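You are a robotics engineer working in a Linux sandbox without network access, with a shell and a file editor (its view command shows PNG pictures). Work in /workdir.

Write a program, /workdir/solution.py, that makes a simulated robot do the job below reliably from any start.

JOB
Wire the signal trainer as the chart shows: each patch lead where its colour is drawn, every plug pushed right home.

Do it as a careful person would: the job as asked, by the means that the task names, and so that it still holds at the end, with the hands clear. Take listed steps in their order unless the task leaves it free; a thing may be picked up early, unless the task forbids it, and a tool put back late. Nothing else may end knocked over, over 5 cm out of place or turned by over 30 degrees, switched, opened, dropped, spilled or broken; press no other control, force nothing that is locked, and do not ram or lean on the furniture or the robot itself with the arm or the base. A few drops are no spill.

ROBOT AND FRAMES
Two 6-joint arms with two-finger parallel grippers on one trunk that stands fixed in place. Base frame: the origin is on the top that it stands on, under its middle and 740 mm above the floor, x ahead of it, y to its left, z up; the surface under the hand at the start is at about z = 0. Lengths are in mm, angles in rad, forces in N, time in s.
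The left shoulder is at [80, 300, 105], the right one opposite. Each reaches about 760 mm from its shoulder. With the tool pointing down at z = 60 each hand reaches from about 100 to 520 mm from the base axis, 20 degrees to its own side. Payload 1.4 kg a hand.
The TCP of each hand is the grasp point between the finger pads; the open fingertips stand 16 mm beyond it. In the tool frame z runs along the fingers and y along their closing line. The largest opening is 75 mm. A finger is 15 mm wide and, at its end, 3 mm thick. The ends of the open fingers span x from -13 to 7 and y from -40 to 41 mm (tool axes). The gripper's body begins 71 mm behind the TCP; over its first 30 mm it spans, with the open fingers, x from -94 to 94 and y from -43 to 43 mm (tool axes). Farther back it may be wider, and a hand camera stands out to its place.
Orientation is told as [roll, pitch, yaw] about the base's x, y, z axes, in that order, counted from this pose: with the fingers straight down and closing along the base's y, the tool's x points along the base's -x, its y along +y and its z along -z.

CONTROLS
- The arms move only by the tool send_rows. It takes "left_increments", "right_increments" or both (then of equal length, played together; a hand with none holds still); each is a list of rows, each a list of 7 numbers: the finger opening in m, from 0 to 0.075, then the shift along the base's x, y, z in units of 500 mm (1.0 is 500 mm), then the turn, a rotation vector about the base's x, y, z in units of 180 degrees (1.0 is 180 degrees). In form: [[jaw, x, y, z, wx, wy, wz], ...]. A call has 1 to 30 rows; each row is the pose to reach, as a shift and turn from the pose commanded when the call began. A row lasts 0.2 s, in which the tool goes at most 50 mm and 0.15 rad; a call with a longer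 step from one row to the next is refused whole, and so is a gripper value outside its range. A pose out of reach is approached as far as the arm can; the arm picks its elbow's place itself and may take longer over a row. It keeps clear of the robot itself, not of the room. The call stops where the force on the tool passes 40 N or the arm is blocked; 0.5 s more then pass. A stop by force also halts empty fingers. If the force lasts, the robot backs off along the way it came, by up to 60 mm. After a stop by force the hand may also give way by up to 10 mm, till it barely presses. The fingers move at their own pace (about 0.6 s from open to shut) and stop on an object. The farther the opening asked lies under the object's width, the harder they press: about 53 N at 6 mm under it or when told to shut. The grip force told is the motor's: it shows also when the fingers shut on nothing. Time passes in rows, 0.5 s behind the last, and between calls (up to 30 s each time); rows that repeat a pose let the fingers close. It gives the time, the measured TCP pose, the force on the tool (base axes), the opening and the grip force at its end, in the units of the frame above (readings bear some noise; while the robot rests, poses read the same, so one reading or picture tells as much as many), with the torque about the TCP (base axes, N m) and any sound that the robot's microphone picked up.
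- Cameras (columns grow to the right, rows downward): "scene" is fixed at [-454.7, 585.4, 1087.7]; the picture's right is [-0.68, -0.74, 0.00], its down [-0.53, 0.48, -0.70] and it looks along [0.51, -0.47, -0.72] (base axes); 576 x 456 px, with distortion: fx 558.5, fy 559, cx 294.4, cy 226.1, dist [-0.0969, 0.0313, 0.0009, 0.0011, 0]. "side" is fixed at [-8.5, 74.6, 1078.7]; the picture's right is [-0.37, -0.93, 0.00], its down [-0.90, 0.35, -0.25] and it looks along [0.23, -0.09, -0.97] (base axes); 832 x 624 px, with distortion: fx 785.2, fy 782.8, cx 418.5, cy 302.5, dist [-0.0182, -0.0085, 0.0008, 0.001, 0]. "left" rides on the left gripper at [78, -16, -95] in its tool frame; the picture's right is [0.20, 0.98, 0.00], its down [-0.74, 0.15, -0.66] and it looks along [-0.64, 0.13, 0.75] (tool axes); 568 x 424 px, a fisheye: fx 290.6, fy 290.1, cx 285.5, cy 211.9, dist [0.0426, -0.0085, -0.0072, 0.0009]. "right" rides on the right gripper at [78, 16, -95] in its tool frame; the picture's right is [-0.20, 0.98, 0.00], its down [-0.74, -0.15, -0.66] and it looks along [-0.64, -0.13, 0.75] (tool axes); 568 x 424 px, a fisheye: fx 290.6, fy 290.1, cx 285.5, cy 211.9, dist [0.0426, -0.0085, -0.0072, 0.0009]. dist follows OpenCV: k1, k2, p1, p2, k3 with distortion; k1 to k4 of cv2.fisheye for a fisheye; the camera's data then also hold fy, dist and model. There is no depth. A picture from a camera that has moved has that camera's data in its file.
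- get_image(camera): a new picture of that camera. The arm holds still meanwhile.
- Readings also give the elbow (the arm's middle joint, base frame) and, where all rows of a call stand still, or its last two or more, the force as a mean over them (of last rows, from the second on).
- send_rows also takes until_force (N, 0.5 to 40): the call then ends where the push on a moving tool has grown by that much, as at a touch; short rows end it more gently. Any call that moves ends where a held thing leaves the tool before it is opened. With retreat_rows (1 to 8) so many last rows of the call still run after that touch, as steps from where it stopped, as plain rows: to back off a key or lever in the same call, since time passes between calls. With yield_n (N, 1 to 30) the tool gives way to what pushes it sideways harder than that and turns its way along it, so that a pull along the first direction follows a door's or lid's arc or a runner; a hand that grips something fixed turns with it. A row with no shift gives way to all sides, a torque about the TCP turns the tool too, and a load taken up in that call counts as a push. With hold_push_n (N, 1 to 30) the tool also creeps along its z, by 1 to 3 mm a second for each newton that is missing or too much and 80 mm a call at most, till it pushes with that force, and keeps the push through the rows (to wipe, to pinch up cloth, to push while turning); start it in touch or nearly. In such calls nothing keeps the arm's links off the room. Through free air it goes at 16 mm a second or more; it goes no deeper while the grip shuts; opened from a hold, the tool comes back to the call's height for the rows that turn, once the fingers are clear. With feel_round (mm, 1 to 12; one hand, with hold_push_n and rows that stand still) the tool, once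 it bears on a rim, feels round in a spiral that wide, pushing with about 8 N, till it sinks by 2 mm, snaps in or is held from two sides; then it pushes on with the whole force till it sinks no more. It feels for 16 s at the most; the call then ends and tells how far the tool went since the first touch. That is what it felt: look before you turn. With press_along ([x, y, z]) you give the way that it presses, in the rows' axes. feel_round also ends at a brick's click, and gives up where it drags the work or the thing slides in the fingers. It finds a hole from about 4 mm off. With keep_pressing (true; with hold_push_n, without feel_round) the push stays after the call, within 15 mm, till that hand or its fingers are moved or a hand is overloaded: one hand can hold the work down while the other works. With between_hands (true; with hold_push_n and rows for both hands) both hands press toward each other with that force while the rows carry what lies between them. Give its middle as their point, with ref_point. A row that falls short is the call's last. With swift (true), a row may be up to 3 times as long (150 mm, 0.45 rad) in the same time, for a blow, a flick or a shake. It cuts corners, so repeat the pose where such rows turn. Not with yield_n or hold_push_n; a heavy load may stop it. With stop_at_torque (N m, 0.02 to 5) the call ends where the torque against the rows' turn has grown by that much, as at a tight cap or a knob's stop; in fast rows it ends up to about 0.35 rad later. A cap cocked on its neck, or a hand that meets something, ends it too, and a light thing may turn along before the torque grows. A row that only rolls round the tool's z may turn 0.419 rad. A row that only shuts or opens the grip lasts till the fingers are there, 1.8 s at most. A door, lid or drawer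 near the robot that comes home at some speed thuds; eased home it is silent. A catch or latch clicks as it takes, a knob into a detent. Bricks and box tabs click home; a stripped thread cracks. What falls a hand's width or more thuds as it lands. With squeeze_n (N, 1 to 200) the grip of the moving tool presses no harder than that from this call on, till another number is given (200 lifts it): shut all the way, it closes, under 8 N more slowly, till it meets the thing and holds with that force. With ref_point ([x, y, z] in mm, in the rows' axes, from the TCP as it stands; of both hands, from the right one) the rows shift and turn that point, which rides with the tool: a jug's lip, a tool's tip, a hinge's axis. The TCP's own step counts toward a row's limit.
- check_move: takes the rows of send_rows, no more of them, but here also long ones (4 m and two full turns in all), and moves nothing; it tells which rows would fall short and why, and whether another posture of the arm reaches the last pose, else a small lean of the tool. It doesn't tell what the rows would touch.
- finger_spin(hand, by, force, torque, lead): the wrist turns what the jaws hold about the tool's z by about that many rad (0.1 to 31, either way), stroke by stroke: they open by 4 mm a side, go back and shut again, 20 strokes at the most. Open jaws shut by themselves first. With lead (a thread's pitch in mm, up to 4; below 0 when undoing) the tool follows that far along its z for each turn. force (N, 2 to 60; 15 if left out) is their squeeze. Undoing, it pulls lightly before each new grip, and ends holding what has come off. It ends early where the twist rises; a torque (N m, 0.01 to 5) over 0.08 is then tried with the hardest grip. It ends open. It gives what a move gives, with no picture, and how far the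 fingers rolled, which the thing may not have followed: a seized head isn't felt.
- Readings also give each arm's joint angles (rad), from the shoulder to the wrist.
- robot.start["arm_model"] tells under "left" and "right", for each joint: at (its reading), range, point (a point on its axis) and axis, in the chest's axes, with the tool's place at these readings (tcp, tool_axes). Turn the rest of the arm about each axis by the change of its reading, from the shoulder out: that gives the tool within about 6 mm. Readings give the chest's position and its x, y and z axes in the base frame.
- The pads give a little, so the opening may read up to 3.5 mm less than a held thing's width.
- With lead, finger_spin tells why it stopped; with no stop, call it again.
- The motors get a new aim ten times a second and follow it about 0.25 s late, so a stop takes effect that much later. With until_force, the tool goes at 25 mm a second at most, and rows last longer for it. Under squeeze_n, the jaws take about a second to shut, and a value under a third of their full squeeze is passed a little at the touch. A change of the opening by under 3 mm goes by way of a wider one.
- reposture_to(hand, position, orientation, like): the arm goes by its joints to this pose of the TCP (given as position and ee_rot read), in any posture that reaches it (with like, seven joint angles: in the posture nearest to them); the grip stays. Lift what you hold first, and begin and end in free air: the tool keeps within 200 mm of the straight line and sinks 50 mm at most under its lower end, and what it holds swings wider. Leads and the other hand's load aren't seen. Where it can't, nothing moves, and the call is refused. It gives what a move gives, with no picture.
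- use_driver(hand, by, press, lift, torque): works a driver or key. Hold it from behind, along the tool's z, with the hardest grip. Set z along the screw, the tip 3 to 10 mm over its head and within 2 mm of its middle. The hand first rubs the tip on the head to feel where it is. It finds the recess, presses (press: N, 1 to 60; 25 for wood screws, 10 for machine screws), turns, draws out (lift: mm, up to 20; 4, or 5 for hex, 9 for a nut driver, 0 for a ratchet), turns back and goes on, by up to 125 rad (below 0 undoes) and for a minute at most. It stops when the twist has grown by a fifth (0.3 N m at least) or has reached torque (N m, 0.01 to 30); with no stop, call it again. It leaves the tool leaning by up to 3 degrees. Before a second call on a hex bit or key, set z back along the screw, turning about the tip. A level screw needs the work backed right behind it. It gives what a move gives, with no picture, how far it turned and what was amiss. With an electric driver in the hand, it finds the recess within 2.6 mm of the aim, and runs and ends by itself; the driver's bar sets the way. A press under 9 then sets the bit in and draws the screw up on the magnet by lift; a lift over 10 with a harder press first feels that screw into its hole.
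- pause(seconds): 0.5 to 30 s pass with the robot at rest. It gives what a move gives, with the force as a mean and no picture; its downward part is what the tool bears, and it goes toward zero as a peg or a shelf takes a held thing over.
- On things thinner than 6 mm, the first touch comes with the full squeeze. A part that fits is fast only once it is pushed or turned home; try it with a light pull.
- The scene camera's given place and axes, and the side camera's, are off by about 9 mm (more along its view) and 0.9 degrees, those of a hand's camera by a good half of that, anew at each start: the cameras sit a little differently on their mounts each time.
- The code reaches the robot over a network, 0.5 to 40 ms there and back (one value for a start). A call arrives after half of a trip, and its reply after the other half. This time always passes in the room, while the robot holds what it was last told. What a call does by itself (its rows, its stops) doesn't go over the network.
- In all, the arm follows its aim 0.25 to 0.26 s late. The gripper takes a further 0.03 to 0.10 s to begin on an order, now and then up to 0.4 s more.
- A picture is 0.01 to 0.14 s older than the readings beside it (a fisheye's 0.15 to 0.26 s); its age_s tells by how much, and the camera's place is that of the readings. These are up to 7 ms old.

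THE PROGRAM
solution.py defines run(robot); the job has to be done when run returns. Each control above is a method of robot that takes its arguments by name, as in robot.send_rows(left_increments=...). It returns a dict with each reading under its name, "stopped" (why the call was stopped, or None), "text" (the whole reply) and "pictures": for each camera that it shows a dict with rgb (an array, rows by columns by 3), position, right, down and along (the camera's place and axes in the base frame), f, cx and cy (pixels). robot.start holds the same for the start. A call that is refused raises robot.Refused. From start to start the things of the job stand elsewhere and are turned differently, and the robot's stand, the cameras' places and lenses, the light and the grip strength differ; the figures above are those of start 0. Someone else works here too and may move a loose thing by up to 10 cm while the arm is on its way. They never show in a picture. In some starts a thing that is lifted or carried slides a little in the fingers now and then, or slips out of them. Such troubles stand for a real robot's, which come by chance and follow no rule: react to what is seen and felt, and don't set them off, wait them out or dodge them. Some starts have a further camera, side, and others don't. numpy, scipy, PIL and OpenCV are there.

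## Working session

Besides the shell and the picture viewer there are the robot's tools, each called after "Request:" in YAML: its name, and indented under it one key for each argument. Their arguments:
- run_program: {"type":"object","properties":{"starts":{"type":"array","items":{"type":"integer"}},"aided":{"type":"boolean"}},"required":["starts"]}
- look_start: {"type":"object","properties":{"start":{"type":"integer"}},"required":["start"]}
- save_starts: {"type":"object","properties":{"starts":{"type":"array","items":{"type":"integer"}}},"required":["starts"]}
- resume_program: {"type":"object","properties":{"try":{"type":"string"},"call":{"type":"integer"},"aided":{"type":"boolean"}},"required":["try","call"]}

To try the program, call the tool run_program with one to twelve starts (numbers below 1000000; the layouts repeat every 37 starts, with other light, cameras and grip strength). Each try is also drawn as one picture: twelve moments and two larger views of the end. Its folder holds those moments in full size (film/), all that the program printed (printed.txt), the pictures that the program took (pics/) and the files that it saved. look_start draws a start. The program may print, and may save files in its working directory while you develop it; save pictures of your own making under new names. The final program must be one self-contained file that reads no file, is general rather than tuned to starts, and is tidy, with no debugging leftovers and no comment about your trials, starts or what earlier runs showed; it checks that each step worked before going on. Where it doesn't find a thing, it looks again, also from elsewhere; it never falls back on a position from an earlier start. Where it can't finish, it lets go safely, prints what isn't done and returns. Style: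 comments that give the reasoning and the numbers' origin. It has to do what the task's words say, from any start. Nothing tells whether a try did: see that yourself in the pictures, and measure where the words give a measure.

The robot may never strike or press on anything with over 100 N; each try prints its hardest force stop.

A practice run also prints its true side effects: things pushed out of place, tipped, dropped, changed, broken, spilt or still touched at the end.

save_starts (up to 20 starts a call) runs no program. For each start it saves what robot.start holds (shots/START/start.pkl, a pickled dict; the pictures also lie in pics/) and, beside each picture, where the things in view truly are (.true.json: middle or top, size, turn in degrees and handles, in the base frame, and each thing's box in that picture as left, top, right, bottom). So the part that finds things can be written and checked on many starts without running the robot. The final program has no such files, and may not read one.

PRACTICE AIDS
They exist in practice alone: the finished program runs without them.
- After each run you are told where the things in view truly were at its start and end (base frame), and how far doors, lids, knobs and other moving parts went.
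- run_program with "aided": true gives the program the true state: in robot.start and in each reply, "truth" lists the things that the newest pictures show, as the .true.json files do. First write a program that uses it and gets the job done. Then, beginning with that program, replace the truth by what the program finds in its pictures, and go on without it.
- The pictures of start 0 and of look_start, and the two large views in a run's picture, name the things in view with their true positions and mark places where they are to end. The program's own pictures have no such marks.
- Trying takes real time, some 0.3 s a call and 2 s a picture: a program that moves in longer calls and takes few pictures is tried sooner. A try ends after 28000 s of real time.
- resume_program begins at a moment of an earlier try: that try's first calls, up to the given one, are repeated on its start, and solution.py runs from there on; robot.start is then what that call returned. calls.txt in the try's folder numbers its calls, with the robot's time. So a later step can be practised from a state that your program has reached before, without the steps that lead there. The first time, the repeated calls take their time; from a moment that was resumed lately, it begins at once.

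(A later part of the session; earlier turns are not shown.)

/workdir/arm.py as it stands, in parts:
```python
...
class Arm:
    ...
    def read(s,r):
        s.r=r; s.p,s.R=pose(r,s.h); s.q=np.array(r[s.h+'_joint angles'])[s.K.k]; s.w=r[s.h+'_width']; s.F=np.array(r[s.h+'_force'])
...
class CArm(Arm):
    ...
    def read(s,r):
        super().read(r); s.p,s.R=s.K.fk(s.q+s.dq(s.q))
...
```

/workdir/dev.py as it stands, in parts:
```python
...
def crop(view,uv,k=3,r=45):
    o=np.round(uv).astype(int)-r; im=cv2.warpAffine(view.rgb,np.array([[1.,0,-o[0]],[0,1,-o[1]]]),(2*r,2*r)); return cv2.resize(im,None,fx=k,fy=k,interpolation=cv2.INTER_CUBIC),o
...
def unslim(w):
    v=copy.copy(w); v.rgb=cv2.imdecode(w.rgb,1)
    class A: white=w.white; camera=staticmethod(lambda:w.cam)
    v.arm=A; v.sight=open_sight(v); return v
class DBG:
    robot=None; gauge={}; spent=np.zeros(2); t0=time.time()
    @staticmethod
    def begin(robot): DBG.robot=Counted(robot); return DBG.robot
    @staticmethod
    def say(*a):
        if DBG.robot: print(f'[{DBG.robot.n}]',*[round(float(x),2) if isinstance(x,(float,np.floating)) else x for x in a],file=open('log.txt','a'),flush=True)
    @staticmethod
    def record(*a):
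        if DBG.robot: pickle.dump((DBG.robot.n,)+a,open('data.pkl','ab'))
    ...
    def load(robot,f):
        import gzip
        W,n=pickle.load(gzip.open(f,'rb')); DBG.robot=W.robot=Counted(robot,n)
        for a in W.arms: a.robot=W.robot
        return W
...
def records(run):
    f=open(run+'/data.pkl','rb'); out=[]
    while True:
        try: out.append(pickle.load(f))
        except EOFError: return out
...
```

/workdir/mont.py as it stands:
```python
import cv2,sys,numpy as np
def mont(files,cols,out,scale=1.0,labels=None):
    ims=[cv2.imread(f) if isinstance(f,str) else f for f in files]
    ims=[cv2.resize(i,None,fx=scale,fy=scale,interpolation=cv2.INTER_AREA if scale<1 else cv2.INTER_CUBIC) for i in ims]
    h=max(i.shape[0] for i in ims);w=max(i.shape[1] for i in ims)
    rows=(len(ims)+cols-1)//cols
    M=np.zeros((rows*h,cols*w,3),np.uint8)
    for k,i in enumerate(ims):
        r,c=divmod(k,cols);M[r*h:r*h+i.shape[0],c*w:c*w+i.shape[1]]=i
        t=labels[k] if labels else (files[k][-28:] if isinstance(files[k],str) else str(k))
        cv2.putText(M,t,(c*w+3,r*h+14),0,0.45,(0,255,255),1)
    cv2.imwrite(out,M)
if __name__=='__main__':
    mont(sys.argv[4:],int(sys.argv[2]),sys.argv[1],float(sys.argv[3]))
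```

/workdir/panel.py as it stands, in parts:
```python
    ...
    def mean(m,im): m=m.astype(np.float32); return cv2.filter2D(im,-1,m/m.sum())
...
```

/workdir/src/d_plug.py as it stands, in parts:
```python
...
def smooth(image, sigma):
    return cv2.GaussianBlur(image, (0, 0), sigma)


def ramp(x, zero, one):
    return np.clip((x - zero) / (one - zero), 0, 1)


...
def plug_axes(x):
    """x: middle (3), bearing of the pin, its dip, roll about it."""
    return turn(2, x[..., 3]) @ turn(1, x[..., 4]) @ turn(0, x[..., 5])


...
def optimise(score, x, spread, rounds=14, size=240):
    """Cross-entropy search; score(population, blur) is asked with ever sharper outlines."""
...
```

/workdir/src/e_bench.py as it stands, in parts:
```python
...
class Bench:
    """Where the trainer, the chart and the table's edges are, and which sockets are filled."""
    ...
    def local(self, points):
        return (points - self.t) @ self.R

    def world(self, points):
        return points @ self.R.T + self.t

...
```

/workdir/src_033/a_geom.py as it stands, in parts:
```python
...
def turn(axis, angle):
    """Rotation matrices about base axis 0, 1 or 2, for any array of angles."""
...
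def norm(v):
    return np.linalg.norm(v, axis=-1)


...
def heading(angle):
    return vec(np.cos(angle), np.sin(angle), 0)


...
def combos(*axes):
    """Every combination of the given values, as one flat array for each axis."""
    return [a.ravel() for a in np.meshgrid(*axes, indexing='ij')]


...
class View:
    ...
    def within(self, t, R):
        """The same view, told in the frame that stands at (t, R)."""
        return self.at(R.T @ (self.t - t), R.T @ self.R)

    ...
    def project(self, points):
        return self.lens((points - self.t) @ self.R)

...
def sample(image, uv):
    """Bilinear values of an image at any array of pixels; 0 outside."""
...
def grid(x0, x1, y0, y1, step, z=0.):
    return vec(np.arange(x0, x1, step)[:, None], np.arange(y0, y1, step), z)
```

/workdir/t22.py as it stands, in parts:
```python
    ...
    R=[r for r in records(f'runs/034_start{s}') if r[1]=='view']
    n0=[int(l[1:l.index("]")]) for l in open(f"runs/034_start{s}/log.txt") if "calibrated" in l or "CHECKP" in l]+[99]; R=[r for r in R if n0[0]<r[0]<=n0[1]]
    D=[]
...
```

```bash
cd /workdir && cat src/h_job.py
```

```text
# ---------------------------------------------------------------- the job

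OPENINGS = 28., 20.                 # around a plug: with 8 mm to spare a side, or 4 mm in a crowd
Sighting = collections.namedtuple('Sighting', 'quality pose sure floor clutter')
Plan = collections.namedtuple('Plan', 'cost arm plug grasp tether socket slant')


def upright(grip, slack=0.):
    """Whether a plug is held so that its pin shows and the hand can set it upright over the panel."""
    return 6 * DEG - slack < grip[3] < 36 * DEG + slack


class Job(Workplace):

    def __init__(self, robot):
        super().__init__(robot)
        self.seen = {}                  # colour: poses in which its loose plugs were last seen
        self.hints = {}                 # colour: where to search first
        self.failures = collections.Counter()

    # ------------------------------------------------------------ finding a plug

    def in_reach_of_lead(self, colour, points):
        """Whether a loose plug can lie at these points, given where the lead's other end is."""
        seated = [SOCKETS[i] for i in self.wiring[colour] if i in self.bench.seated]
        middle, reach = (seated[0], Tether.LENGTH) if seated else (CASE.mean(0), 480)
        return norm(self.bench.local(points) - middle) < reach

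    def plugs_in(self, view, colour, earlier=None, floor=0.):
        """The plugs of a colour that lie at the height `floor` in this view, the plainest first.

        A plug that is not plainly flat is only placed for sure with an earlier view from elsewhere.
        """
        sights = [(v, colour_layers(v, colour) * np.dstack([v.sight] + [v.sight * 0 + 1] * 3)) for v in (view, earlier) if v]
        x, y = np.round(view.t[:2])
        spots = grid(x - 330, x + 330, y - 330, y + 330, 1., floor + 6)
        filled = smooth(sample(sights[0][1], view.project(spots))[..., 0], 3)
        middles = spots[::3, ::3][(filled[::3, ::3] > .6) & (smooth(filled, 15)[::3, ::3] < .7)]
        middles = middles[self.bench.shown(view.t, middles) & self.in_reach_of_lead(colour, middles)]
        middles = middles[(box_distance(self.bench.local(middles) * [1, 1, 0] + UP, *CASE) < 0) == (floor > 0)]
        found, clutter = [], Clutter([v for v, _ in sights], floor)
        for start in plug_candidates(*sights[0], middles) if len(middles) else ():
            pose, quality = fit_plug(sights[:1], start, floor, .05)
            sure = quality > .76
            if not sure:
                pose, quality = max([(pose, quality), fit_plug(sights[:1], pose, floor, .7)], key=lambda fit: fit[1])
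            if not sure and earlier and quality > .35:
                # It may hang higher up on the same line of sight.
                ray = view.t - pose[:3]
                both = max((fit_plug(sights, pose + np.r_[lift * ray / ray[2], 0, 0, 0], floor, 1.) for lift in (0, 8, 20)),
                           key=lambda fit: fit[1])
                if both[1] > max(.4, .7 * quality):
                    (pose, quality), sure = both, True
            found.append(Sighting(quality, pose, sure, floor, clutter))
        found.sort(key=lambda plug: -plug.quality - .1 * plug.sure)
        found = [plug for i, plug in enumerate(found) if all(norm(plug.pose[:3] - o.pose[:3]) > 11.5 for o in found[:i])]
        DBG.plugs(self, view, colour, found)  #DBG
        # Plugs fit by 0.5 to 0.9; cables, print and shadows stay under 0.45.
        return [plug for plug in found if plug.quality > (.42 if plug.sure else .48)]

    def search(self, colour):
        """Looks over the table all round the trainer, first where the lead was last known to be."""
        bench = self.bench
        spots = bench.world(vec(np.array([60, -90, -230, -230, -230, -90, 60]),
                                np.array([250, 260, 200, 0, -200, -260, -250]), 0))
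        hint = self.hints.get(colour, self.active.pose[0] if self.active else bench.t)
        for spot in sorted(spots, key=lambda spot: norm(spot - hint)):
            for arm in sorted(self.workers, key=lambda arm: norm(spot - arm.kin.base) + 60 * (arm is not self.active)):
                view = self.look_at(arm, spot, (220, 260, 300), 130, tilts=(-25, -10, 5, 15))
                if view:
                    self.seen[colour] = self.plugs_in(view, colour)
                    if self.seen[colour]:
                        return
                    break
        raise Setback('no loose %s plug was found' % colour)

    def plan(self, colour, loyalty):
        """The cheapest way to take one of the plugs seen, turn it and bring it over a socket, or None.

        A change of arms is priced at `loyalty`.
        """
        bench, plugs, plans = self.bench, self.seen[colour], []
        # The nearer free socket comes first, so that the lead's other end is not dragged along.
        socket, other = sorted(self.wiring[colour], key=lambda i: (
            i in bench.seated, norm(bench.world(SOCKETS[i]) - plugs[0].pose[:3])))
        fixed = other in bench.seated
        for arm in self.workers:
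            for _, _, slant in bench.insertions(arm, socket, np.arange(10, 31, 5) * DEG)[:1]:
                for plug in plugs[:2]:
                    at = plug.pose[:3]
                    anchor = bench.world(SOCKETS[other]) + 45 * UP if fixed else at - 120 * heading(plug.pose[3])
                    # Of two plugs, the one on the socket's side leaves the other uncovered.
                    covers = max(unit(o.pose[:3] - at) @ unit(bench.world(SOCKETS[socket]) - at) for o in plugs)
                    extra = (1.5 * ramp(covers, 0, .4) + loyalty * (arm is not self.active)
                             + 12 * ramp(plug.quality, .7, .4))
                    grasps = sorted((grasp for opening in OPENINGS for grasp in bench.grasps(arm, plug, opening)),
                                    key=lambda grasp: grasp.cost)
                    for way in (1, -1):
                        for grasp in [grasp for grasp in grasps if grasp.grip[3] * way > 0][:1]:
                            if plans and grasp.cost + extra > min(plan.cost for plan in plans):
                                continue
                            tether = Tether(arm, arm.solve(grasp.p, grasp.R), way, anchor, fixed)
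                            for pivot, _, p, R, _ in bench.pivots(arm, grasp.grip, slant, at, tether)[:1]:
                                insertion = bench.insertions(arm, socket, [slant], tether.after(arm.solve(p, R)))[0][0]
                                plans.append(Plan(extra + grasp.cost + pivot + insertion, arm, plug, grasp, tether, socket, slant))
        DBG.say('plans', *['%s %s %.1f/%.1f' % (p.arm.hand, 'MP'[int(p.grasp.grip[3] > 0)], p.grasp.cost, p.cost) for p in plans])  #DBG
        return min(plans, key=lambda plan: plan.cost, default=None)

    def approach(self, colour):
        """Finds a loose plug and looks at it from close by till its pose is sure.

        Returns the plug and the plan for it, if there is one.
        """
        views = []
        for attempt in range(7):
            if not self.seen.get(colour):
                self.search(colour)
                views = []
            plan = self.plan(colour, 3. if views else .4)
            plug = plan.plug if plan else self.seen[colour][0]
            at = self.hints[colour] = plug.pose[:3]
            arm = plan.arm if plan else min(self.workers, key=lambda arm: norm(at - arm.kin.base))
            views = [view for view in views if view.arm is arm and norm(view.target - at) < 60]
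            if views and (plug.sure or len(views) > 2):
                return plug, plan
            arm.jaw = OPENINGS[0]
            view = self.look_at(arm, at, (150, 170, 200), plug.floor + 45, unlike=views,
                                near=plan and arm.solve(plan.grasp.p, plan.grasp.R))
            self.seen[colour] = self.plugs_in(view, colour, views[-1] if views else None, plug.floor) if view else []
            views.append(view)
        raise Setback('the %s plug does not stay where it was seen' % colour)

    # ------------------------------------------------------------ taking and turning it

    def shift(self, colour, plug):
        """Drags a plug that is hemmed in to a better place, with the shut fingertips on its back."""
        bench, at = self.bench, plug.pose[:3]
        angle, length = combos(np.arange(12) * 30 * DEG, [30., 60.])
        moves = length[:, None] * heading(angle)
        way = at + np.linspace(0, 1, 5)[:, None, None] * moves
        room = bench.clearance(way[:, :, None] + np.array([-18, 0, TIP])[:, None] * plug_axes(plug.pose)[:, 0], plug.floor)
        cost = (5 * ramp(room[-1].min(1), 50, 0) + 5 * plug.clutter(way[2:]).mean(0) + length / 60
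                + bench.whim(len(moves)))
        free = (room > np.minimum(room[0], 10) - 2).all((0, 2)) & self.in_reach_of_lead(colour, way[-1] + 1.5 * moves)
        options = []
        for i in [i for i in np.argsort(cost) if free[i]][:8]:
            moved = plug._replace(pose=np.r_[way[-1, i], plug.pose[3:]])
            then = min([grasp.cost for arm in self.workers for grasp in bench.grasps(arm, moved, OPENINGS[0])[:1]] + [15])
            options += [(cost[i] + then + price + 2 * (arm is not self.active), arm, p, R, moves[i]) for arm in self.workers
                        for price, p, R in bench.drags(arm, at + 6 * UP, at + 6 * UP + moves[i], plug.floor)[:1]]
        if not options:
            raise Setback('the %s plug lies where the hands cannot get at it' % colour)
        price, arm, p, R, move = min(options, key=lambda option: option[0])
        DBG.say('== SHIFT', colour, arm.hand, 'cost', price, 'at', bench.local(at), 'by', move @ bench.R, 'tool', R[:, 2] @ bench.R * 10)  #DBG
        arm.jaw = 1.
        self.travel(arm, arm.solve(p + 22 * UP, R))
        arm.glide(p + 3 * UP, R, step=8)
        # The aim lies 8 mm under the plug's back, and 10 mm ahead for the drag on the soft wrist.
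        arm.glide(p - 8 * UP, R, step=5, touching=True)
        DBG.say('on it', arm.pose[0] - p, arm.force)  #DBG
        DBG.snap(self, arm)  #DBG
        arm.follow(arm.solve(p - 8 * UP + np.linspace(0, 1 + 10 / norm(move), 8)[1:, None] * move, R), step=8, touching=True)
        DBG.say('dragged', arm.pose[0] - p - move, arm.force)  #DBG
        DBG.snap(self, arm)  #DBG
        arm.play([arm.q, *arm.straight(arm.pose[0] + 30 * UP)])
        self.seen[colour] = [plug._replace(pose=np.r_[at + move, plug.pose[3:]], sure=False)]

    def take(self, plan):
        """Grips a lying plug so lightly that it can still be turned between the pads."""
        arm, (_, p, R, grip, arm.jaw) = plan.arm, plan.grasp
        self.seen[self.colour] = [other for other in self.seen[self.colour] if other is not plan.plug]
        touch = p + (tip_drop(R, arm.jaw) - tip_drop(R, 12)) * UP
        self.travel(arm, arm.solve(touch + 28 * UP, R))
        for height in (6, -8) if p[2] - tip_drop(R, 12) < plan.plug.floor + 4 else (6, 0):
            arm.glide(touch + height * UP, R, step=7)
            DBG.say('down', arm.pose[0] - touch, arm.force)  #DBG
            if (arm.pose[0] - touch)[2] > max(height, 0) + 4.5:
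                raise Setback('the fingers came down on something')
        # At 14.5 mm the plug cannot stand on its edge. The shoulder then takes the load off the tips.
        arm.grip(14.5, squeeze_n=200)
        ease, eased = np.array([0, -.5, 0, 0, 0, 0]) * PLAY, 0
        arm.send([arm.q + ease], touching=True)
        for _ in range(8):
            arm.grip(0., squeeze_n=4)
            DBG.say('gripped', arm.pose[0] - p, arm.width, arm.squeeze)  #DBG
            if arm.squeeze > 9 and arm.width > 9:   # a grip can be made harder but not lighter
                arm.grip(14.8, squeeze_n=200)
            elif arm.width > 12.5 and eased < 3:    # the fingertips still rub on the table
                arm.send([arm.q + arm.lag + ease], touching=True)
                eased += 1
            else:
                break
        arm.held, arm.tether, self.taken = grip, plan.tether, plan.grasp
        arm.glide(p + 30 * UP, R, hold=2)
        if not (11 < arm.width < 12.6 and arm.squeeze < 10):    # the body is 12 mm wide
            raise Setback('the plug was not gripped squarely')
        DBG.grip(self, arm)  #DBG

    def pivot(self, arm, goal):
        """Pushes the pin against a wall of the trainer while the hand swings over it.

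        Returns whether the hand went as it should with the pin on the wall.
        """
        for _, push, p, R, grips in self.bench.pivots(arm, arm.held, goal, arm.pose[0], arm.tether)[:1]:
            before = p[0] - 12 * push
            self.travel(arm, arm.solve(before, R[0]), 75)
            if abs(arm.pose[0][2] - before[2]) > 2.5:
                arm.glide(before, R[0], step=5)
            q, tips, lag, leads = arm.solve(p, R), held_tip(grips), arm.lag, []
            for change in np.diff(q, axis=0, prepend=[arm.q]):
                lag = np.where(abs(change) > .003, PLAY * np.sign(change), lag)
                leads.append(lag)
            # The plug turns at 1 to 7 N. The push starts low and grows by what the hand is left
            # behind, at 4 mm a newton in the soft wrist.
            force = 1.
            for stage in [(0, 1, 2), (3, 4), (5, 6), (7,)] + [(8,)] * 7:
                arm.play([arm.pushing(p[i], R[i], force * push, tips[i]) + leads[i] for i in stage], step=6, touching=True)
                i = stage[-1]
                short = p[i] + R[i] @ PAD - arm.pose[0] - arm.pose[1] @ PAD
                DBG.say('pivot', i, force, 'short', short @ push, short[2], arm.width, arm.squeeze)  #DBG
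                if arm.reply['stopped'] or i == 8 and short @ push < 2 or force > 9:
                    break
                force = max(force + min(2., .2 * short @ push), 0.)
            arm.held = turned(arm.held, [goal + np.sign(arm.held[3] - goal) * np.clip(short @ push, -6, 15) / 40])[0]
            self.stand_back(arm, push)
            DBG.say('pivoted at', self.bench.local(p[-1]), 'wound, spare', np.array(arm.tether.along(arm.q[None]))[1:, 0] / [DEG, 1])  #DBG
            return abs(short @ push) < 5
        raise Setback('no wall is in reach to turn the plug against')

    def stand_back(self, arm, push):
        """Leaves the wall and, if there is room, tips the hand till the plug shows against the table."""
        p, R = arm.pose
        back, tilt = combos([20., 45.], np.array([0, 15, 30]) * DEG)
        p, R = p - back[:, None] * push + 12 * UP, R @ turn(1, tilt)
        behind = p + 110 * unit(apply(R, held_tip(arm.held) - arm.mount.t))
        cost = (self.bench.cost(arm, arm.solve(p, R)[:, None], 12, tether=arm.tether) + tilt + back / 100
                + 2 * ramp(self.bench.clearance(behind), 20, -10))
        best = cost.argmin()
        arm.play([arm.q, *arm.straight(p[best], R[best])], step=15, hold=2)

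    def inspect(self, arm, doubt, distance_doubt=2., trust=10.):
        """Looks at the held plug and corrects its grip, which may be `doubt` off.

        One picture tells little about the tip's distance from the camera, so this has its own
        doubt. A quite different slant has to fit better by `trust` mm of outline. Returns the view,
        and whether the plug showed plainly.
        """
        if not 9.5 < arm.width < 12.6:
            raise Setback('the plug slipped from the fingers')
        view, before = self.look(arm), arm.held
        lens, layers = view.at(*arm.camera()), colour_layers(view, self.colour)

        def fit(guess, doubt, distance_doubt):
            def score(x, blur):
                support, length = plug_fit(lens, layers, *held_plug(x), blur, lambda at: past_fingers(lens.t, at, 12))
                farther = norm(held_tip(x) - lens.t) - norm(held_tip(guess) - lens.t)
                return (support - .2 * length - 2 * (((x - guess) / doubt) ** 2).sum(-1)
                        - 2 * (farther / distance_doubt) ** 2)
            grip = optimise(score, guess, 1.3 * doubt, size=300)
            return score(grip[None], 1.5)[0], grip
        near = fit(before, doubt, distance_doubt)
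        far = max((fit(guess, np.array([3.5, .7, 3.5, 8 * DEG]), 4.) for guess in turned(before, np.arange(-60, 101, 20) * DEG)),
                  key=lambda fit: fit[0])
        score, grip = far if far[0] > max(near[0] + trust, 10) else near
        arm.held = grip if score > 5 else before
        DBG.held(self, arm, view, self.colour, before, lens, (near[0], far[0], far[1][3] / DEG))  #DBG
        return view, score > 15

    # ------------------------------------------------------------ plugging it in

    def sight_socket(self, view, socket):
        """Where the socket's mouth lies in the arm's own coordinates, and which way is truly up."""
        placed = self.print.register(view.within(self.bench.t, self.bench.R))
        if placed is None:              # cables hide the print; the calibration alone is good to 2 mm
            DBG.say('no print')  #DBG
            return self.bench.world(SOCKETS[socket]), UP
        mouth = view.t + view.R @ placed.R.T @ (SOCKETS[socket] - placed.t)
        DBG.sight(self, view, placed, socket, mouth)  #DBG
        return mouth, view.R @ placed.R.T @ UP

    def press(self, arm, mouth, forces):
        """Pushes the plug straight down where it stands; returns how deep its tip has got."""
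        (p, R), tip = arm.pose, held_tip(arm.held)
        depth = (mouth - p - R @ tip)[2]
        goal = p - UP * np.clip(PIN - depth, 0, 12)
        arm.play([arm.pushing(goal, R, -force * UP, tip) for force in forces], step=6, hold=2, touching=True)
        p, R = arm.pose
        DBG.say('press', forces[-1], p + R @ tip - mouth, arm.force, arm.sounds)  #DBG
        return (mouth - p - R @ tip)[2]

    def peck(self, arm, aim, R):
        """Lowers the tip onto a point; returns how far below it the tip has come to rest."""
        tip = held_tip(arm.held)
        arm.glide(aim + 9 * UP - R @ tip, R, step=5)
        change = arm.align(tip, aim)
        start = arm.q + arm.lag - PLAY * [0, 0, 0, 1, 1, 0]
        end = start.copy()
        end[1] = arm.q[1] + change[1] + PLAY[1] + .016 / abs(arm.kin.jacobian(arm.q, tip)[2, 1])
        arm.send(np.linspace(start, end, 9), touching=True)
        p, R = arm.pose
        DBG.say('peck', norm(change[3:5]) * 190, p + R @ tip - aim, arm.force)  #DBG
        return (aim - p - R @ tip)[2]

    def caught(self, arm):
        """Whether the pin is in a hole: then the hand cannot be swayed, though it does not press."""
        (p, R), tip, places = arm.pose, held_tip(arm.held), []
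        for force in (2.5, -2.5, 0):
            arm.play([arm.pushing(p, R, force * unit(R[:, 1] * [1, 1, 0]), tip)], touching=True)
            places.append(arm.pose[0] + arm.pose[1] @ tip)
        DBG.say('sway', norm(places[0] - places[1]))  #DBG
        return norm(places[0] - places[1]) < 7

    def push_home(self, arm, mouth):
        """Pushes until the plug snaps home; if it jams, grips it anew, as the socket has it."""
        arm.sounds = ''
        for force in (22, 30, 34, 34):
            self.press(arm, mouth, np.linspace(8, force, 4))
            arm.play([arm.q], touching=True)
            if 'snap' in arm.sounds:
                return True
            DBG.snap(self, arm)  #DBG
            if not self.caught(arm):
                break
            arm.grip(16.)
            arm.grip(0.)
        return False

    def insert(self, arm, socket):
        """Finds the socket with the pin's tip and pushes the plug home; False if it has to be turned again."""
        bench, distance_doubt = self.bench, 2.
        for _, side, _ in bench.insertions(arm, socket, arm.held[3:], arm.tether)[:1]:
            R = tool_axes(side, -arm.held[3])
            p = bench.world(SOCKETS[socket]) + 20 * UP - R @ held_tip(arm.held)
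            self.travel(arm, arm.solve(p, R), 140, hold=2)
            DBG.say('hover', bench.local(arm.pose[0]) - bench.local(p), 'side', (side - bench.yaw) / DEG, 'wound, spare', np.array(arm.tether.along(arm.q[None]))[1:, 0] / [DEG, 1])  #DBG
            if norm(arm.pose[0] - p) > 16:
                raise Setback('the cable holds the hand back')
            for shift in [(0, 0)] * 3 + [(2.5, 0), (-2.5, 0), (0, 2.5), (0, -2.5), (5, 0), (-5, 0)]:
                view, _ = self.inspect(arm, np.array([2, .6, 2, 4 * DEG]), distance_doubt, 15.)
                if not upright(arm.held, 6 * DEG):
                    return False
                mouth, up = self.sight_socket(view, socket)
                R = exp_rot(np.cross(UP, up)) @ tool_axes(side, -arm.held[3])
                depth = self.peck(arm, mouth + turn(2, side) @ vec(*shift, 0), R)
                if depth > 6.5 or depth > 1.5 and self.press(arm, mouth, (4, 8)) > depth + 3:
                    if self.push_home(arm, mouth):
                        return True
                    distance_doubt = 4.
                else:
                    # The tip stood on the panel, and that tells how far from the camera it is.
                    ray = unit(held_tip(arm.held) - arm.camera()[0])
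                    arm.held = arm.held + np.r_[ray * np.clip((depth - .5) / (R @ ray)[2], -6, 6), 0]
                    distance_doubt = .2
                arm.play([arm.q], touching=True, hold=0)
                arm.glide(mouth + 20 * UP - R @ held_tip(arm.held), R, hold=2)
        raise Setback('the pin did not find socket %s' % LABELS[socket])

    def let_go(self, arm):
        arm.held = arm.tether = None
        arm.grip(24., squeeze_n=200)
        arm.glide(arm.pose[0] + 45 * UP, step=12)

    def connect(self, colour):
        """Puts one loose plug of a lead into one of its sockets."""
        self.colour, failures = colour, self.failures[colour]
        self.bench.restless = min(failures, 2) * 1.5
        for shifts in range(4):
            plug, plan = self.approach(colour)
            if plan and plan.grasp.cost < (7, 10, 20, 99)[shifts]:
                break
            self.shift(colour, plug)
        else:
            raise Setback('the %s plug lies where the hands cannot take it' % colour)
        arm = plan.arm
        DBG.say('== PLAN', colour, plan.socket, arm.hand, 'cost', plan.grasp.cost, plan.cost, 'slant', plan.grasp.grip[3] / DEG, 'at', self.bench.local(plug.pose[:3]), 'open', plan.grasp.opening, 'roll', plan.grasp.R[2, 1] / DEG)  #DBG
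        self.take(plan)
        for _ in range(3):
            smooth_swing = self.pivot(arm, plan.slant)
            plain = self.inspect(arm, np.array([3, .7, 3, 7 * DEG]), trust=10. * smooth_swing)[1]
            if upright(arm.held) and (plain or smooth_swing):
                break
        else:
            raise Setback('the plug did not turn upright')
        arm.grip(0., squeeze_n=200)
        if not self.insert(arm, plan.socket):
            raise Setback('the plug turned in the fingers')
        DBG.home(self, arm, colour, plan.socket)  #DBG
        self.bench.seated[plan.socket] = colour
        self.failures[colour] = 0
        self.let_go(arm)

    def recover(self):
        """After a setback: takes a held plug back to where it lay, which unwinds its cable; lets go."""
        arm = self.active
        if arm is None:
            return
        arm.play([arm.q], touching=True, hold=0)
        if arm.held is not None and 9 < arm.width < 20:
            p, R = self.taken.p, self.taken.R
            try:
                self.travel(arm, arm.solve(p + UP * max(8, 8 - (p + R @ held_tip(arm.held))[2]), R))
            except Setback:
                pass
        self.let_go(arm)

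    def wire(self, views):
        for colour in self.wiring:
            for view in views:
                self.seen[colour] = self.plugs_in(view, colour)
                if self.seen[colour]:
                    break
        self.connect_all()

    def connect_all(self):
        for colour in self.wiring:
            while any(i not in self.bench.seated for i in self.wiring[colour]) and self.failures[colour] < 5:
                DBG.check(self, colour)  #DBG
                try:
                    self.connect(colour)
                except Setback as setback:
                    DBG.say('SETBACK', setback)  #DBG
                    self.failures[colour] += 1
                    self.recover()
        self.park(self.active)


def run(robot):
    robot = DBG.begin(robot)  #DBG
    job = Job(robot)
    job.find_trainer()
    views = job.tour()
    job.study_chart(views)
    job.wire(views)
```

```bash
cd /workdir && cat t19.py pv.py | head -50; python3 t19.py 034 9 3 1 11 5 2>&1 | cut -c1-200 | head -40; python3 -c "
import json;d=json.load(open('shots/3/pics/000_scene.true.json'));print([t for t in (d if isinstance(d,list) else d['things']) if 'plug' not in t['name']])" 2>&1 | cut -c1-900
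```

```text
from dev import *
import sys
# when do seated plugs change height?
for s in sys.argv[2:]:
    R=[r for r in records(f'runs/{sys.argv[1]}_start{s}') if r[1]=='view']
    H={}
    for r in R:
        v=r[2]; t0,yaw=r[3],r[4]
        for t in v.truth or []:
            if 'banana' not in t['name']: continue
            c=(np.array(t['centre'])-t0)@turn(2,yaw)
            d=norm(SOCKETS[:,:2]-c[:2])
            if d.min()<12 and 57<c[2]<70 and t['tilt']>160 or d.min()<12 and 57<c[2]<70 and t['tilt']<20:
                k=(t['name'].split()[0],int(d.argmin())); h=H.setdefault(k,[])
                if not h or abs(h[-1][1]-c[2])>.4: h.append((r[0],c[2]))
    print(s,'; '.join('%s%d '%k+' '.join('%d:%g'%x for x in h) for k,h in H.items()))
from dev import *
import sys
# usage: pv.py run cols scale start:call ...   crops of views about the best plug sighting
run,cols,sc=sys.argv[1],int(sys.argv[2]),float(sys.argv[3]); ims=[];L=[];C={}
for a in sys.argv[4:]:
    s,n=a.split(':'); n=int(n)
    if s not in C: C[s]={r[0]:r[2] for r in records(f'runs/{run}_start{s}') if r[1]=='view'}
    n=max(k for k in C[s] if k<=n)
    ims.append(cv2.imdecode(C[s][n].rgb,1)[0:290,110:460,::-1].copy()); L.append(f'{s}:{n}')
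mont(ims,cols,'v/a.png',sc,labels=L)
9 red0 63:60; red10 106:60; yellow8 138:60; yellow3 178:60; blue9 214:60 218:61 312:62 391:63; blue6 261:60; green11 304:64 312:60; green2 350:63 368:62; white12 402:60; white5 522:65 530:60
3 red10 54:60; red0 98:60; yellow8 129:60; yellow3 161:60; blue9 193:60; blue6 226:60; green11 263:60 267:61 367:62; green2 307:60; white12 338:64 346:60; white5 380:60
1 red0 85:60; red10 137:60; yellow8 173:62 181:61 186:62 195:63; yellow3 278:61 382:62 1047:63; blue9 329:61 337:60 341:62; blue6 620:60; green11 664:60; green2 781:63; white12 813:60
11 red0 56:60; red10 88:60; yellow8 125:60; yellow3 168:62 184:60 188:61 363:62 630:63; blue9 224:61; blue6 293:64 301:60; green11 333:60; green2 383:60; white12 427:60; white5 616:60
5 red0 91:60; red10 128:60; yellow8 164:60; yellow3 326:66 334:60; blue9 369:62 829:63; blue6 490:60; green11 524:65 532:60; green2 733:62; white12 1058:63 1066:60; white5 1109:66 1117:60
[{'name': 'red patch lead', 'centre': [169.0, -90.0, 3.0], 'corners': [[134.0, -162.0, 6.0], [174.0, -170.0, 6.0], [196.0, -29.0, 2.0], [166.0, -25.0, 2.0]], 'top_z': 6.0, 'box': [247, 310, 314, 369]}, {'name': 'green patch lead', 'centre': [144.0, -611.0, 3.0], 'corners': [[97.0, -547.0, 6.0], [154.0, -675.0, 2.0], [182.0, -661.0, 2.0], [134.0, -532.0, 6.0]], 'top_z': 6.0, 'box': [389, 178, 410, 214]}, {'name': 'yellow patch lead', 'centre': [287.0, -18.0, 3.0], 'corners': [[260.0, -92.0, 6.0], [300.0, -97.0, 6.0], [309.0, 44.0, 2.0], [280.0, 47.0, 2.0]], 'top_z': 6.0, 'box': [172, 309, 240, 370]}, {'name': 'white patch lead', 'centre': [263.0, -662.0, 3.0], 'corners': [[239.0, -722.0, 2.0], [271.0, -724.0, 2.0], [293.0, -588.0, 6.0], [254.0, -582.0, 6.0]], 'top_z': 6.0, 'box': [362, 157, 383, 178]}, {'name': 'blue patch lead', 'centre':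 [368.0, -24.0, 3.0], 'corners': [[341.0, -99.0, 6
```

```bash
cd /workdir && python3 -c "
import json;d=json.load(open('shots/3/pics/000_scene.true.json'));print([t for t in (d if isinstance(d,list) else d['things']) if 'plug' not in t['name'] and 'lead' not in t['name']])" 2>&1 | cut -c1-1200
cat > pz.py <<'E'
from dev import *
import sys
# usage: pz.py run cols start:call:socket ...  zoom about a socket
run,cols=sys.argv[1],int(sys.argv[2]); ims=[];L=[];C={}
for a in sys.argv[3:]:
    s,n,k=a.split(':'); n=int(n)
    if s not in C: C[s]={r[0]:r for r in records(f'runs/{run}_start{s}') if r[1]=='view'}
    n=max(j for j in C[s] if j<=n); r=C[s][n]; v=unslim(r[2]).within(r[3],turn(2,r[4]))
    ims.append(crop(v,v.project(SOCKETS[int(k)]+8*UP),2,60)[0][...,::-1].copy()); L.append(f'{s}:{n}')
mont(ims,cols,'v/a.png',1,labels=L)
E
python3 pz.py 034 6 9:203:9 9:214:9 3:253:11 3:263:11 1:167:8 1:181:8 1:321:9 1:337:9 11:158:3 11:184:3 5:358:9 5:369:9 9:340:2 9:350:2 1:773:2 1:781:2 11:214:9 11:224:9 1:268:3 1:278:3 5:720:2 5:733:2
```

```text
[]
```

View /workdir/v/a.png

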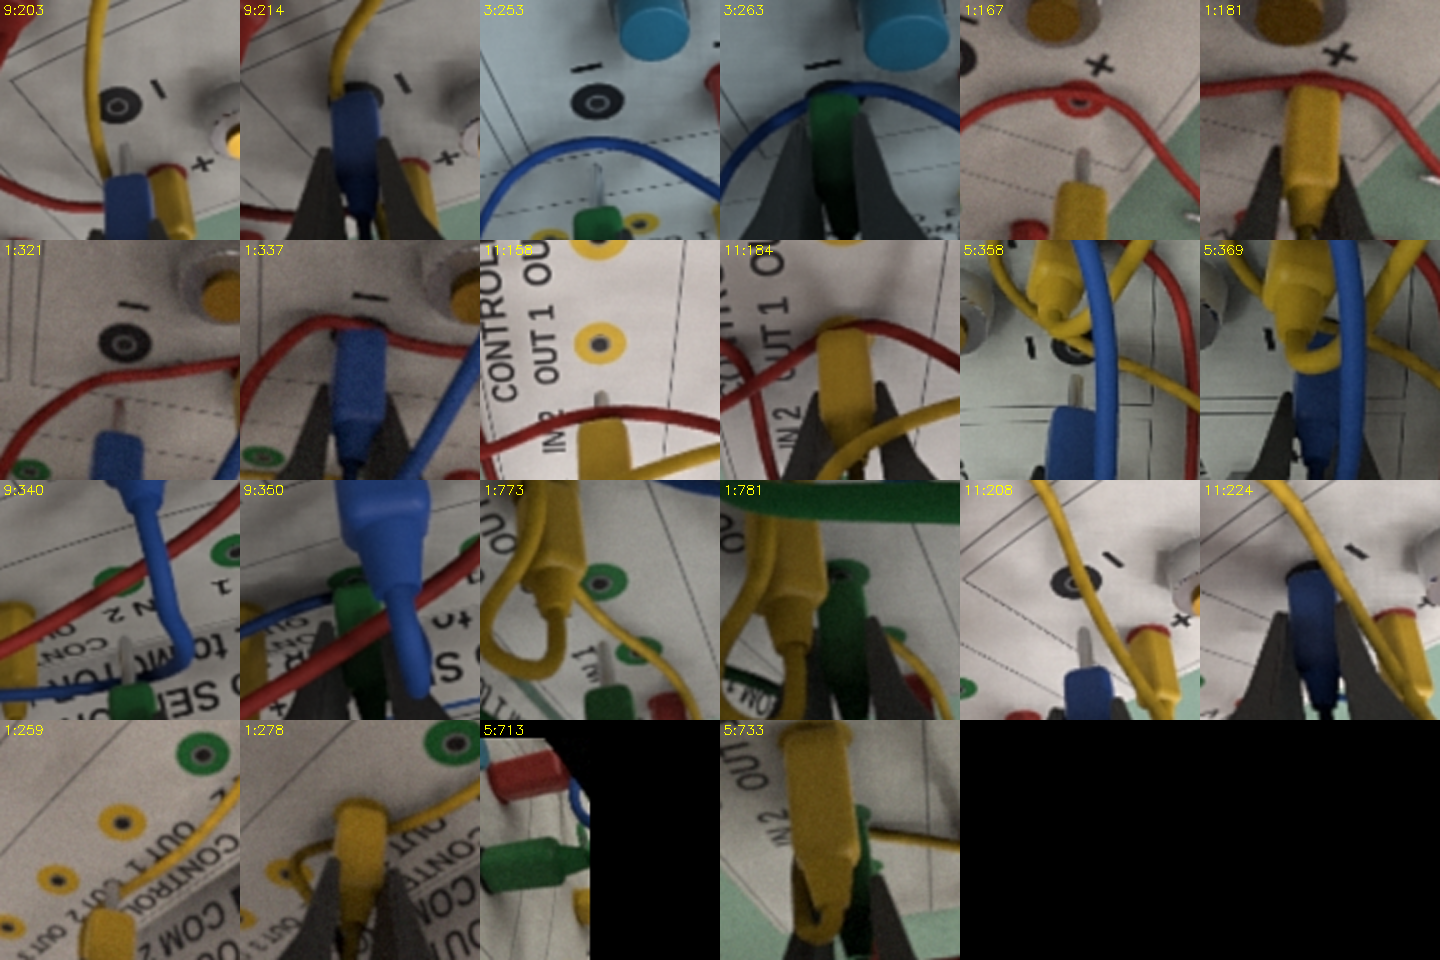

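```bash
cd /workdir && mkdir -p old034 && cp src/*.py old034/ && cat > src/f_chart.py <<'E'


# ---------------------------------------------------------------- the chart

# The chart draws the panel 1.153 times its size. Spots on it are told (up the face, to the left)
# from the middle of the drawing, which is 160 mm above the table.
DOTS = SOCKETS[:, :2] * 1.153 + [37, 0]
CHART_MIDDLE = 160.
# The chart's inks, as parts of the paper's brightness.
INKS = {'red': (.9, .25, .25), 'yellow': (1.1, .9, .27), 'blue': (.27, .45, .9),
        'green': (.23, .58, .33), 'white': (1.1, 1.1, 1.1), 'black': (.24, .24, .25)}


def on_chart(pose, spots):
    """Base-frame points of spots, for poses of the chart: middle (3), yaw, lean, roll."""
    face = vec(0, spots[..., 1], spots[..., 0])
    points = face.reshape(-1, 3) @ inv(plug_axes(pose)) + pose[..., None, :3]
    return points.reshape(pose.shape[:-1] + face.shape)


def circle(radius, n):
    return radius * heading((np.arange(n) + .5) * 2 * np.pi / n)[:, :2]


def find_chart(bench, view):
    """The chart's pose in one view, from the pattern of its dots, and their mean contrast."""
    ink = np.dstack([smooth(np.log(view.rgb.min(-1) + np.float32(10)), .8), view.sight])
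    spots = DOTS[:, None] + np.vstack([circle(5, 4), circle(13, 6)])

    def score(poses, blur=None):
        values = sample(ink, view.project(on_chart(poses, spots)))
        paper = np.sort(values[..., 4:, 0])[..., 2]
        return (np.clip(paper - values[..., :4, 0].mean(-1), 0, .8) * (values[..., 1].min(-1) > .9)).mean(-1)
    x, y, z, yaw = combos(np.arange(130, 330, 8.), np.arange(-130, 131, 5.), CHART_MIDDLE + np.arange(-18, 25, 6),
                          np.array([-8, 0, 8]) * DEG)
    poses = np.c_[bench.world(vec(x, y, z)), vec(bench.yaw + yaw, CHART_LEAN, 0)]
    rough = np.concatenate([score(part) for part in np.array_split(poses, 8)])
    fits = np.array([optimise(score, poses[i], [6, 4, 6, .07, .1, .04], rounds=16, size=300)
                     for i in np.argsort(-rough)[:4]])
    return fits[score(fits).argmax()], score(fits).max()


def chart_foot(sights):
    """Middle and yaw of the foot of the chart's face, as fits (pose, view) pairs together."""
    def pose(x):
        return np.r_[x, CHART_LEAN, 0]
    x = least_squares(lambda x: np.concatenate([
        (view.project(on_chart(pose(x), DOTS)) - view.project(on_chart(seen, DOTS))).ravel()
        for seen, view in sights]), sights[0][0][:4], x_scale=[1, 1, 1, .01]).x
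    return on_chart(pose(x), np.array([-x[2] / np.cos(CHART_LEAN), 0])), x[3]


def read_chart(sights):
    """{colour: (socket, socket)} as drawn, or None unless every lead is plain to read."""
    step, corner = 1.5, np.array([-70., -180.])
    spots, sheets = grid(corner[0], 65, corner[1], 180, step)[..., :2], []
    for pose, view in sights:
        uv = view.project(on_chart(pose, spots))
        sheet, seen = sample(view.rgb.astype(np.float32), uv), sample(view.sight, uv) > .9
        paper = smooth(cv2.morphologyEx(smooth(sheet, 1), cv2.MORPH_CLOSE, np.ones((19, 19))), 3)
        sheets.append(np.ma.array(sheet / (paper + 1), mask=np.dstack([~seen] * 3)))
    sheet = np.ma.median(np.ma.stack(sheets), 0).filled(9).astype(np.float32)

    def colours(spots):
        return sample(sheet, ((spots - corner) / step)[..., ::-1])

    def match(spots, ink):
        return ramp(norm(colours(spots) - ink), .5, .2).mean(-1)
    if colours(DOTS[:, None] + circle(6, 6)).max() > 2:     # a dot shows in no view
        return None
    lines = DOTS[:, None, None] + np.linspace(.2, .8, 13)[:, None] * (DOTS - DOTS[:, None])[:, :, None]
    wiring = {}
    for colour, ink in INKS.items():
        # A plug fills its dot to the middle, where a free socket is drawn with a dark hole.
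        dots = np.minimum(match(DOTS[:, None] + circle(1, 3), ink), match(DOTS[:, None] + circle(4.5, 6), ink))
        pairs = np.triu(np.minimum.outer(dots, dots) * (1 + match(lines, ink)), 1)
        second, best = np.argsort(pairs, None)[-2:]
        DBG.read.append((round(pairs.flat[best], 2), round(pairs.flat[second], 2)))  #DBG
        if pairs.flat[best] < .6 or pairs.flat[second] > .75 * pairs.flat[best]:
            return None
        wiring[colour] = tuple(int(i) for i in np.unravel_index(best, pairs.shape))
    return wiring if len({i for pair in wiring.values() for i in pair}) == 2 * len(wiring) else None
E
sed -i 's/    robot=None; gauge={};/    robot=None; read=[]; gauge={};/' dev.py
cat > t23.py <<'E'
from dev import *
import sys,itertools
TRUE={'red':(0,10),'yellow':(3,8),'blue':(6,9),'green':(2,11),'white':(5,12),'black':(7,13)}
for s in sys.argv[2:]:
    d=f'runs/{sys.argv[1]}_start{s}'
    R=[r for r in records(d) if r[1]=='view']
    n0=[int(l[1:l.index("]")]) for l in open(d+"/log.txt") if "calibrated" in l or "CHECKP" in l]+[99]; R=[r for r in R if n0[0]<r[0]<=n0[1]]
    S=[]
    for r in R:
        v=unslim(r[2]); b=Bench([]); b.t,b.yaw=r[3],r[4]
        x,c=find_chart(b,v); S.append((x,v)); DBG.read=[]; w=read_chart(S[-1:]); f,y=chart_foot(S[-1:])
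        print(s,r[0],'%.2f'%c,b.local(f).round(),round((y-b.yaw)/DEG,1),w and w==TRUE,' '.join('%.1f/%.1f'%q for q in DBG.read))
    if len(S)>1: f,y=chart_foot(S); print('  all',b.local(f).round(),round((y-b.yaw)/DEG,1),read_chart(S)==TRUE)
E
ls runs | grep 034 | tr '\n' ' '; python3 t23.py 034 1 3 4 5 7 9 11 13 19 2>&1 | head -50
```

```text
034_start1 034_start10 034_start11 034_start13 034_start19 034_start2 034_start3 034_start4 034_start5 034_start7 034_start8 034_start9 1 43 0.70 [76. 35.  0.] -3.0 None 1.3/0.0 1.4/0.6 1.6/0.0 1.0/0.8
3 24 0.70 [77. 48.  0.] 1.5 None 1.6/0.0 1.4/0.1 1.5/0.0 1.7/0.7 0.5/0.0
4 25 0.61 [127.  23.   0.] -0.1 None 
4 27 0.73 [128.  24.   0.] 0.4 None 1.3/0.0 1.3/0.0 1.4/0.0 1.7/0.9 0.5/0.0
4 29 0.55 [127.  28.   0.] -1.9 None 
4 31 0.70 [132.  21.   0.] -0.9 True 1.7/0.1 1.5/0.0 1.4/0.0 1.7/0.9 0.7/0.0 1.5/0.7
4 33 0.59 [131.  19.   0.] -0.5 None 
4 35 0.65 [131.  23.   0.] 1.8 None 
  all [127.  23.   0.] 0.3 True
5 44 0.70 [90. 27.  0.] -11.6 None 1.4/0.1 0.5/0.2
7 24 0.67 [102.  62.   0.] -1.9 None 
7 26 0.66 [103.  58.   0.] -0.0 None 
7 28 0.72 [104.  65.   0.] -2.9 True 1.6/0.1 1.0/0.0 0.8/0.0 1.5/0.8 0.7/0.0 1.7/0.7
7 30 0.72 [105.  60.   0.] -0.2 None 1.4/0.0 1.5/0.0 1.7/0.0 1.8/1.0 0.5/0.0
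7 32 0.70 [102.  62.   0.] -0.4 True 1.1/0.1 1.2/0.0 1.3/0.0 1.2/0.9 1.1/0.0 1.7/0.7
7 34 0.67 [108.  60.   0.] 1.0 None 
7 36 0.65 [108.  62.   0.] -2.0 None 
7 38 0.72 [98. 58.  0.] 0.5 True 1.8/0.1 1.1/0.0 1.3/0.0 1.8/0.8 0.9/0.0 1.1/0.5
  all [104.  60.   0.] -0.8 True
9 22 0.60 [ 65. -32.   0.] 1.6 None 
11 24 0.71 [154.  10.   0.] -5.2 None 1.4/0.1 1.6/0.0 1.2/0.0 1.3/0.9 0.5/0.0
13 24 0.69 [141.  35.   0.] 0.7 None 1.0/0.0 0.9/0.3 1.4/0.0 0.8/0.8
19 24 0.69 [145.  -5.   0.] 0.7 True 1.3/0.1 1.0/0.0 1.6/0.0 1.2/0.9 0.7/0.0 1.0/0.6
19 26 0.57 [157.  -8.   0.] -1.6 None 
19 28 0.64 [149.   1.   0.] -1.0 None 
19 30 0.69 [146.  -6.   0.] 0.8 None 1.4/0.1 1.1/0.0 1.4/0.0 1.8/0.9 1.0/0.0 0.7/0.6
19 32 0.69 [145.  -3.   0.] 0.2 True 1.3/0.1 1.2/0.0 1.6/0.0 1.4/0.9 1.0/0.0 1.0/0.6
19 34 0.70 [150.   0.   0.] -0.5 None 1.6/0.0 1.3/0.2 1.6/0.0 1.6/1.0 0.6/0.0
19 36 0.70 [151.   1.   0.] -0.8 None 1.4/0.0 1.5/0.4 1.8/0.0 1.0/0.8
19 38 0.65 [151.  -6.   0.] -0.3 None 1.0/0.1 1.8/0.0 1.9/0.0 1.1/0.9
  all [149.  -3.   0.] -0.3 True
```

```bash
cd /workdir && cat > t24.py <<'E'
from dev import *
import sys
ims=[];L=[]
for a in sys.argv[1:]:
    s,n=a.split(':'); r=[r for r in records(f'runs/034_start{s}') if r[1]=='view' and r[0]==int(n)][0]
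    v=unslim(r[2]); b=Bench([]); b.t,b.yaw=r[3],r[4]; x,c=find_chart(b,v)
    sp=grid(-70,65,-180,180,.6)[...,:2]; im=sample(v.rgb,v.project(on_chart(x,sp))).copy()
    for d in DOTS: cv2.circle(im,tuple(((d-[-70,-180])/.6)[::-1].round().astype(int).tolist()),1,(255,0,255),-1)
    ims.append(im[::-1,::-1,::-1].copy()); L.append(a)
mont(ims,2,'v/a.png',1,labels=L)
E
python3 t24.py 1:43 3:24 5:44 13:24 19:36 11:24
```

```text
(no output)
```

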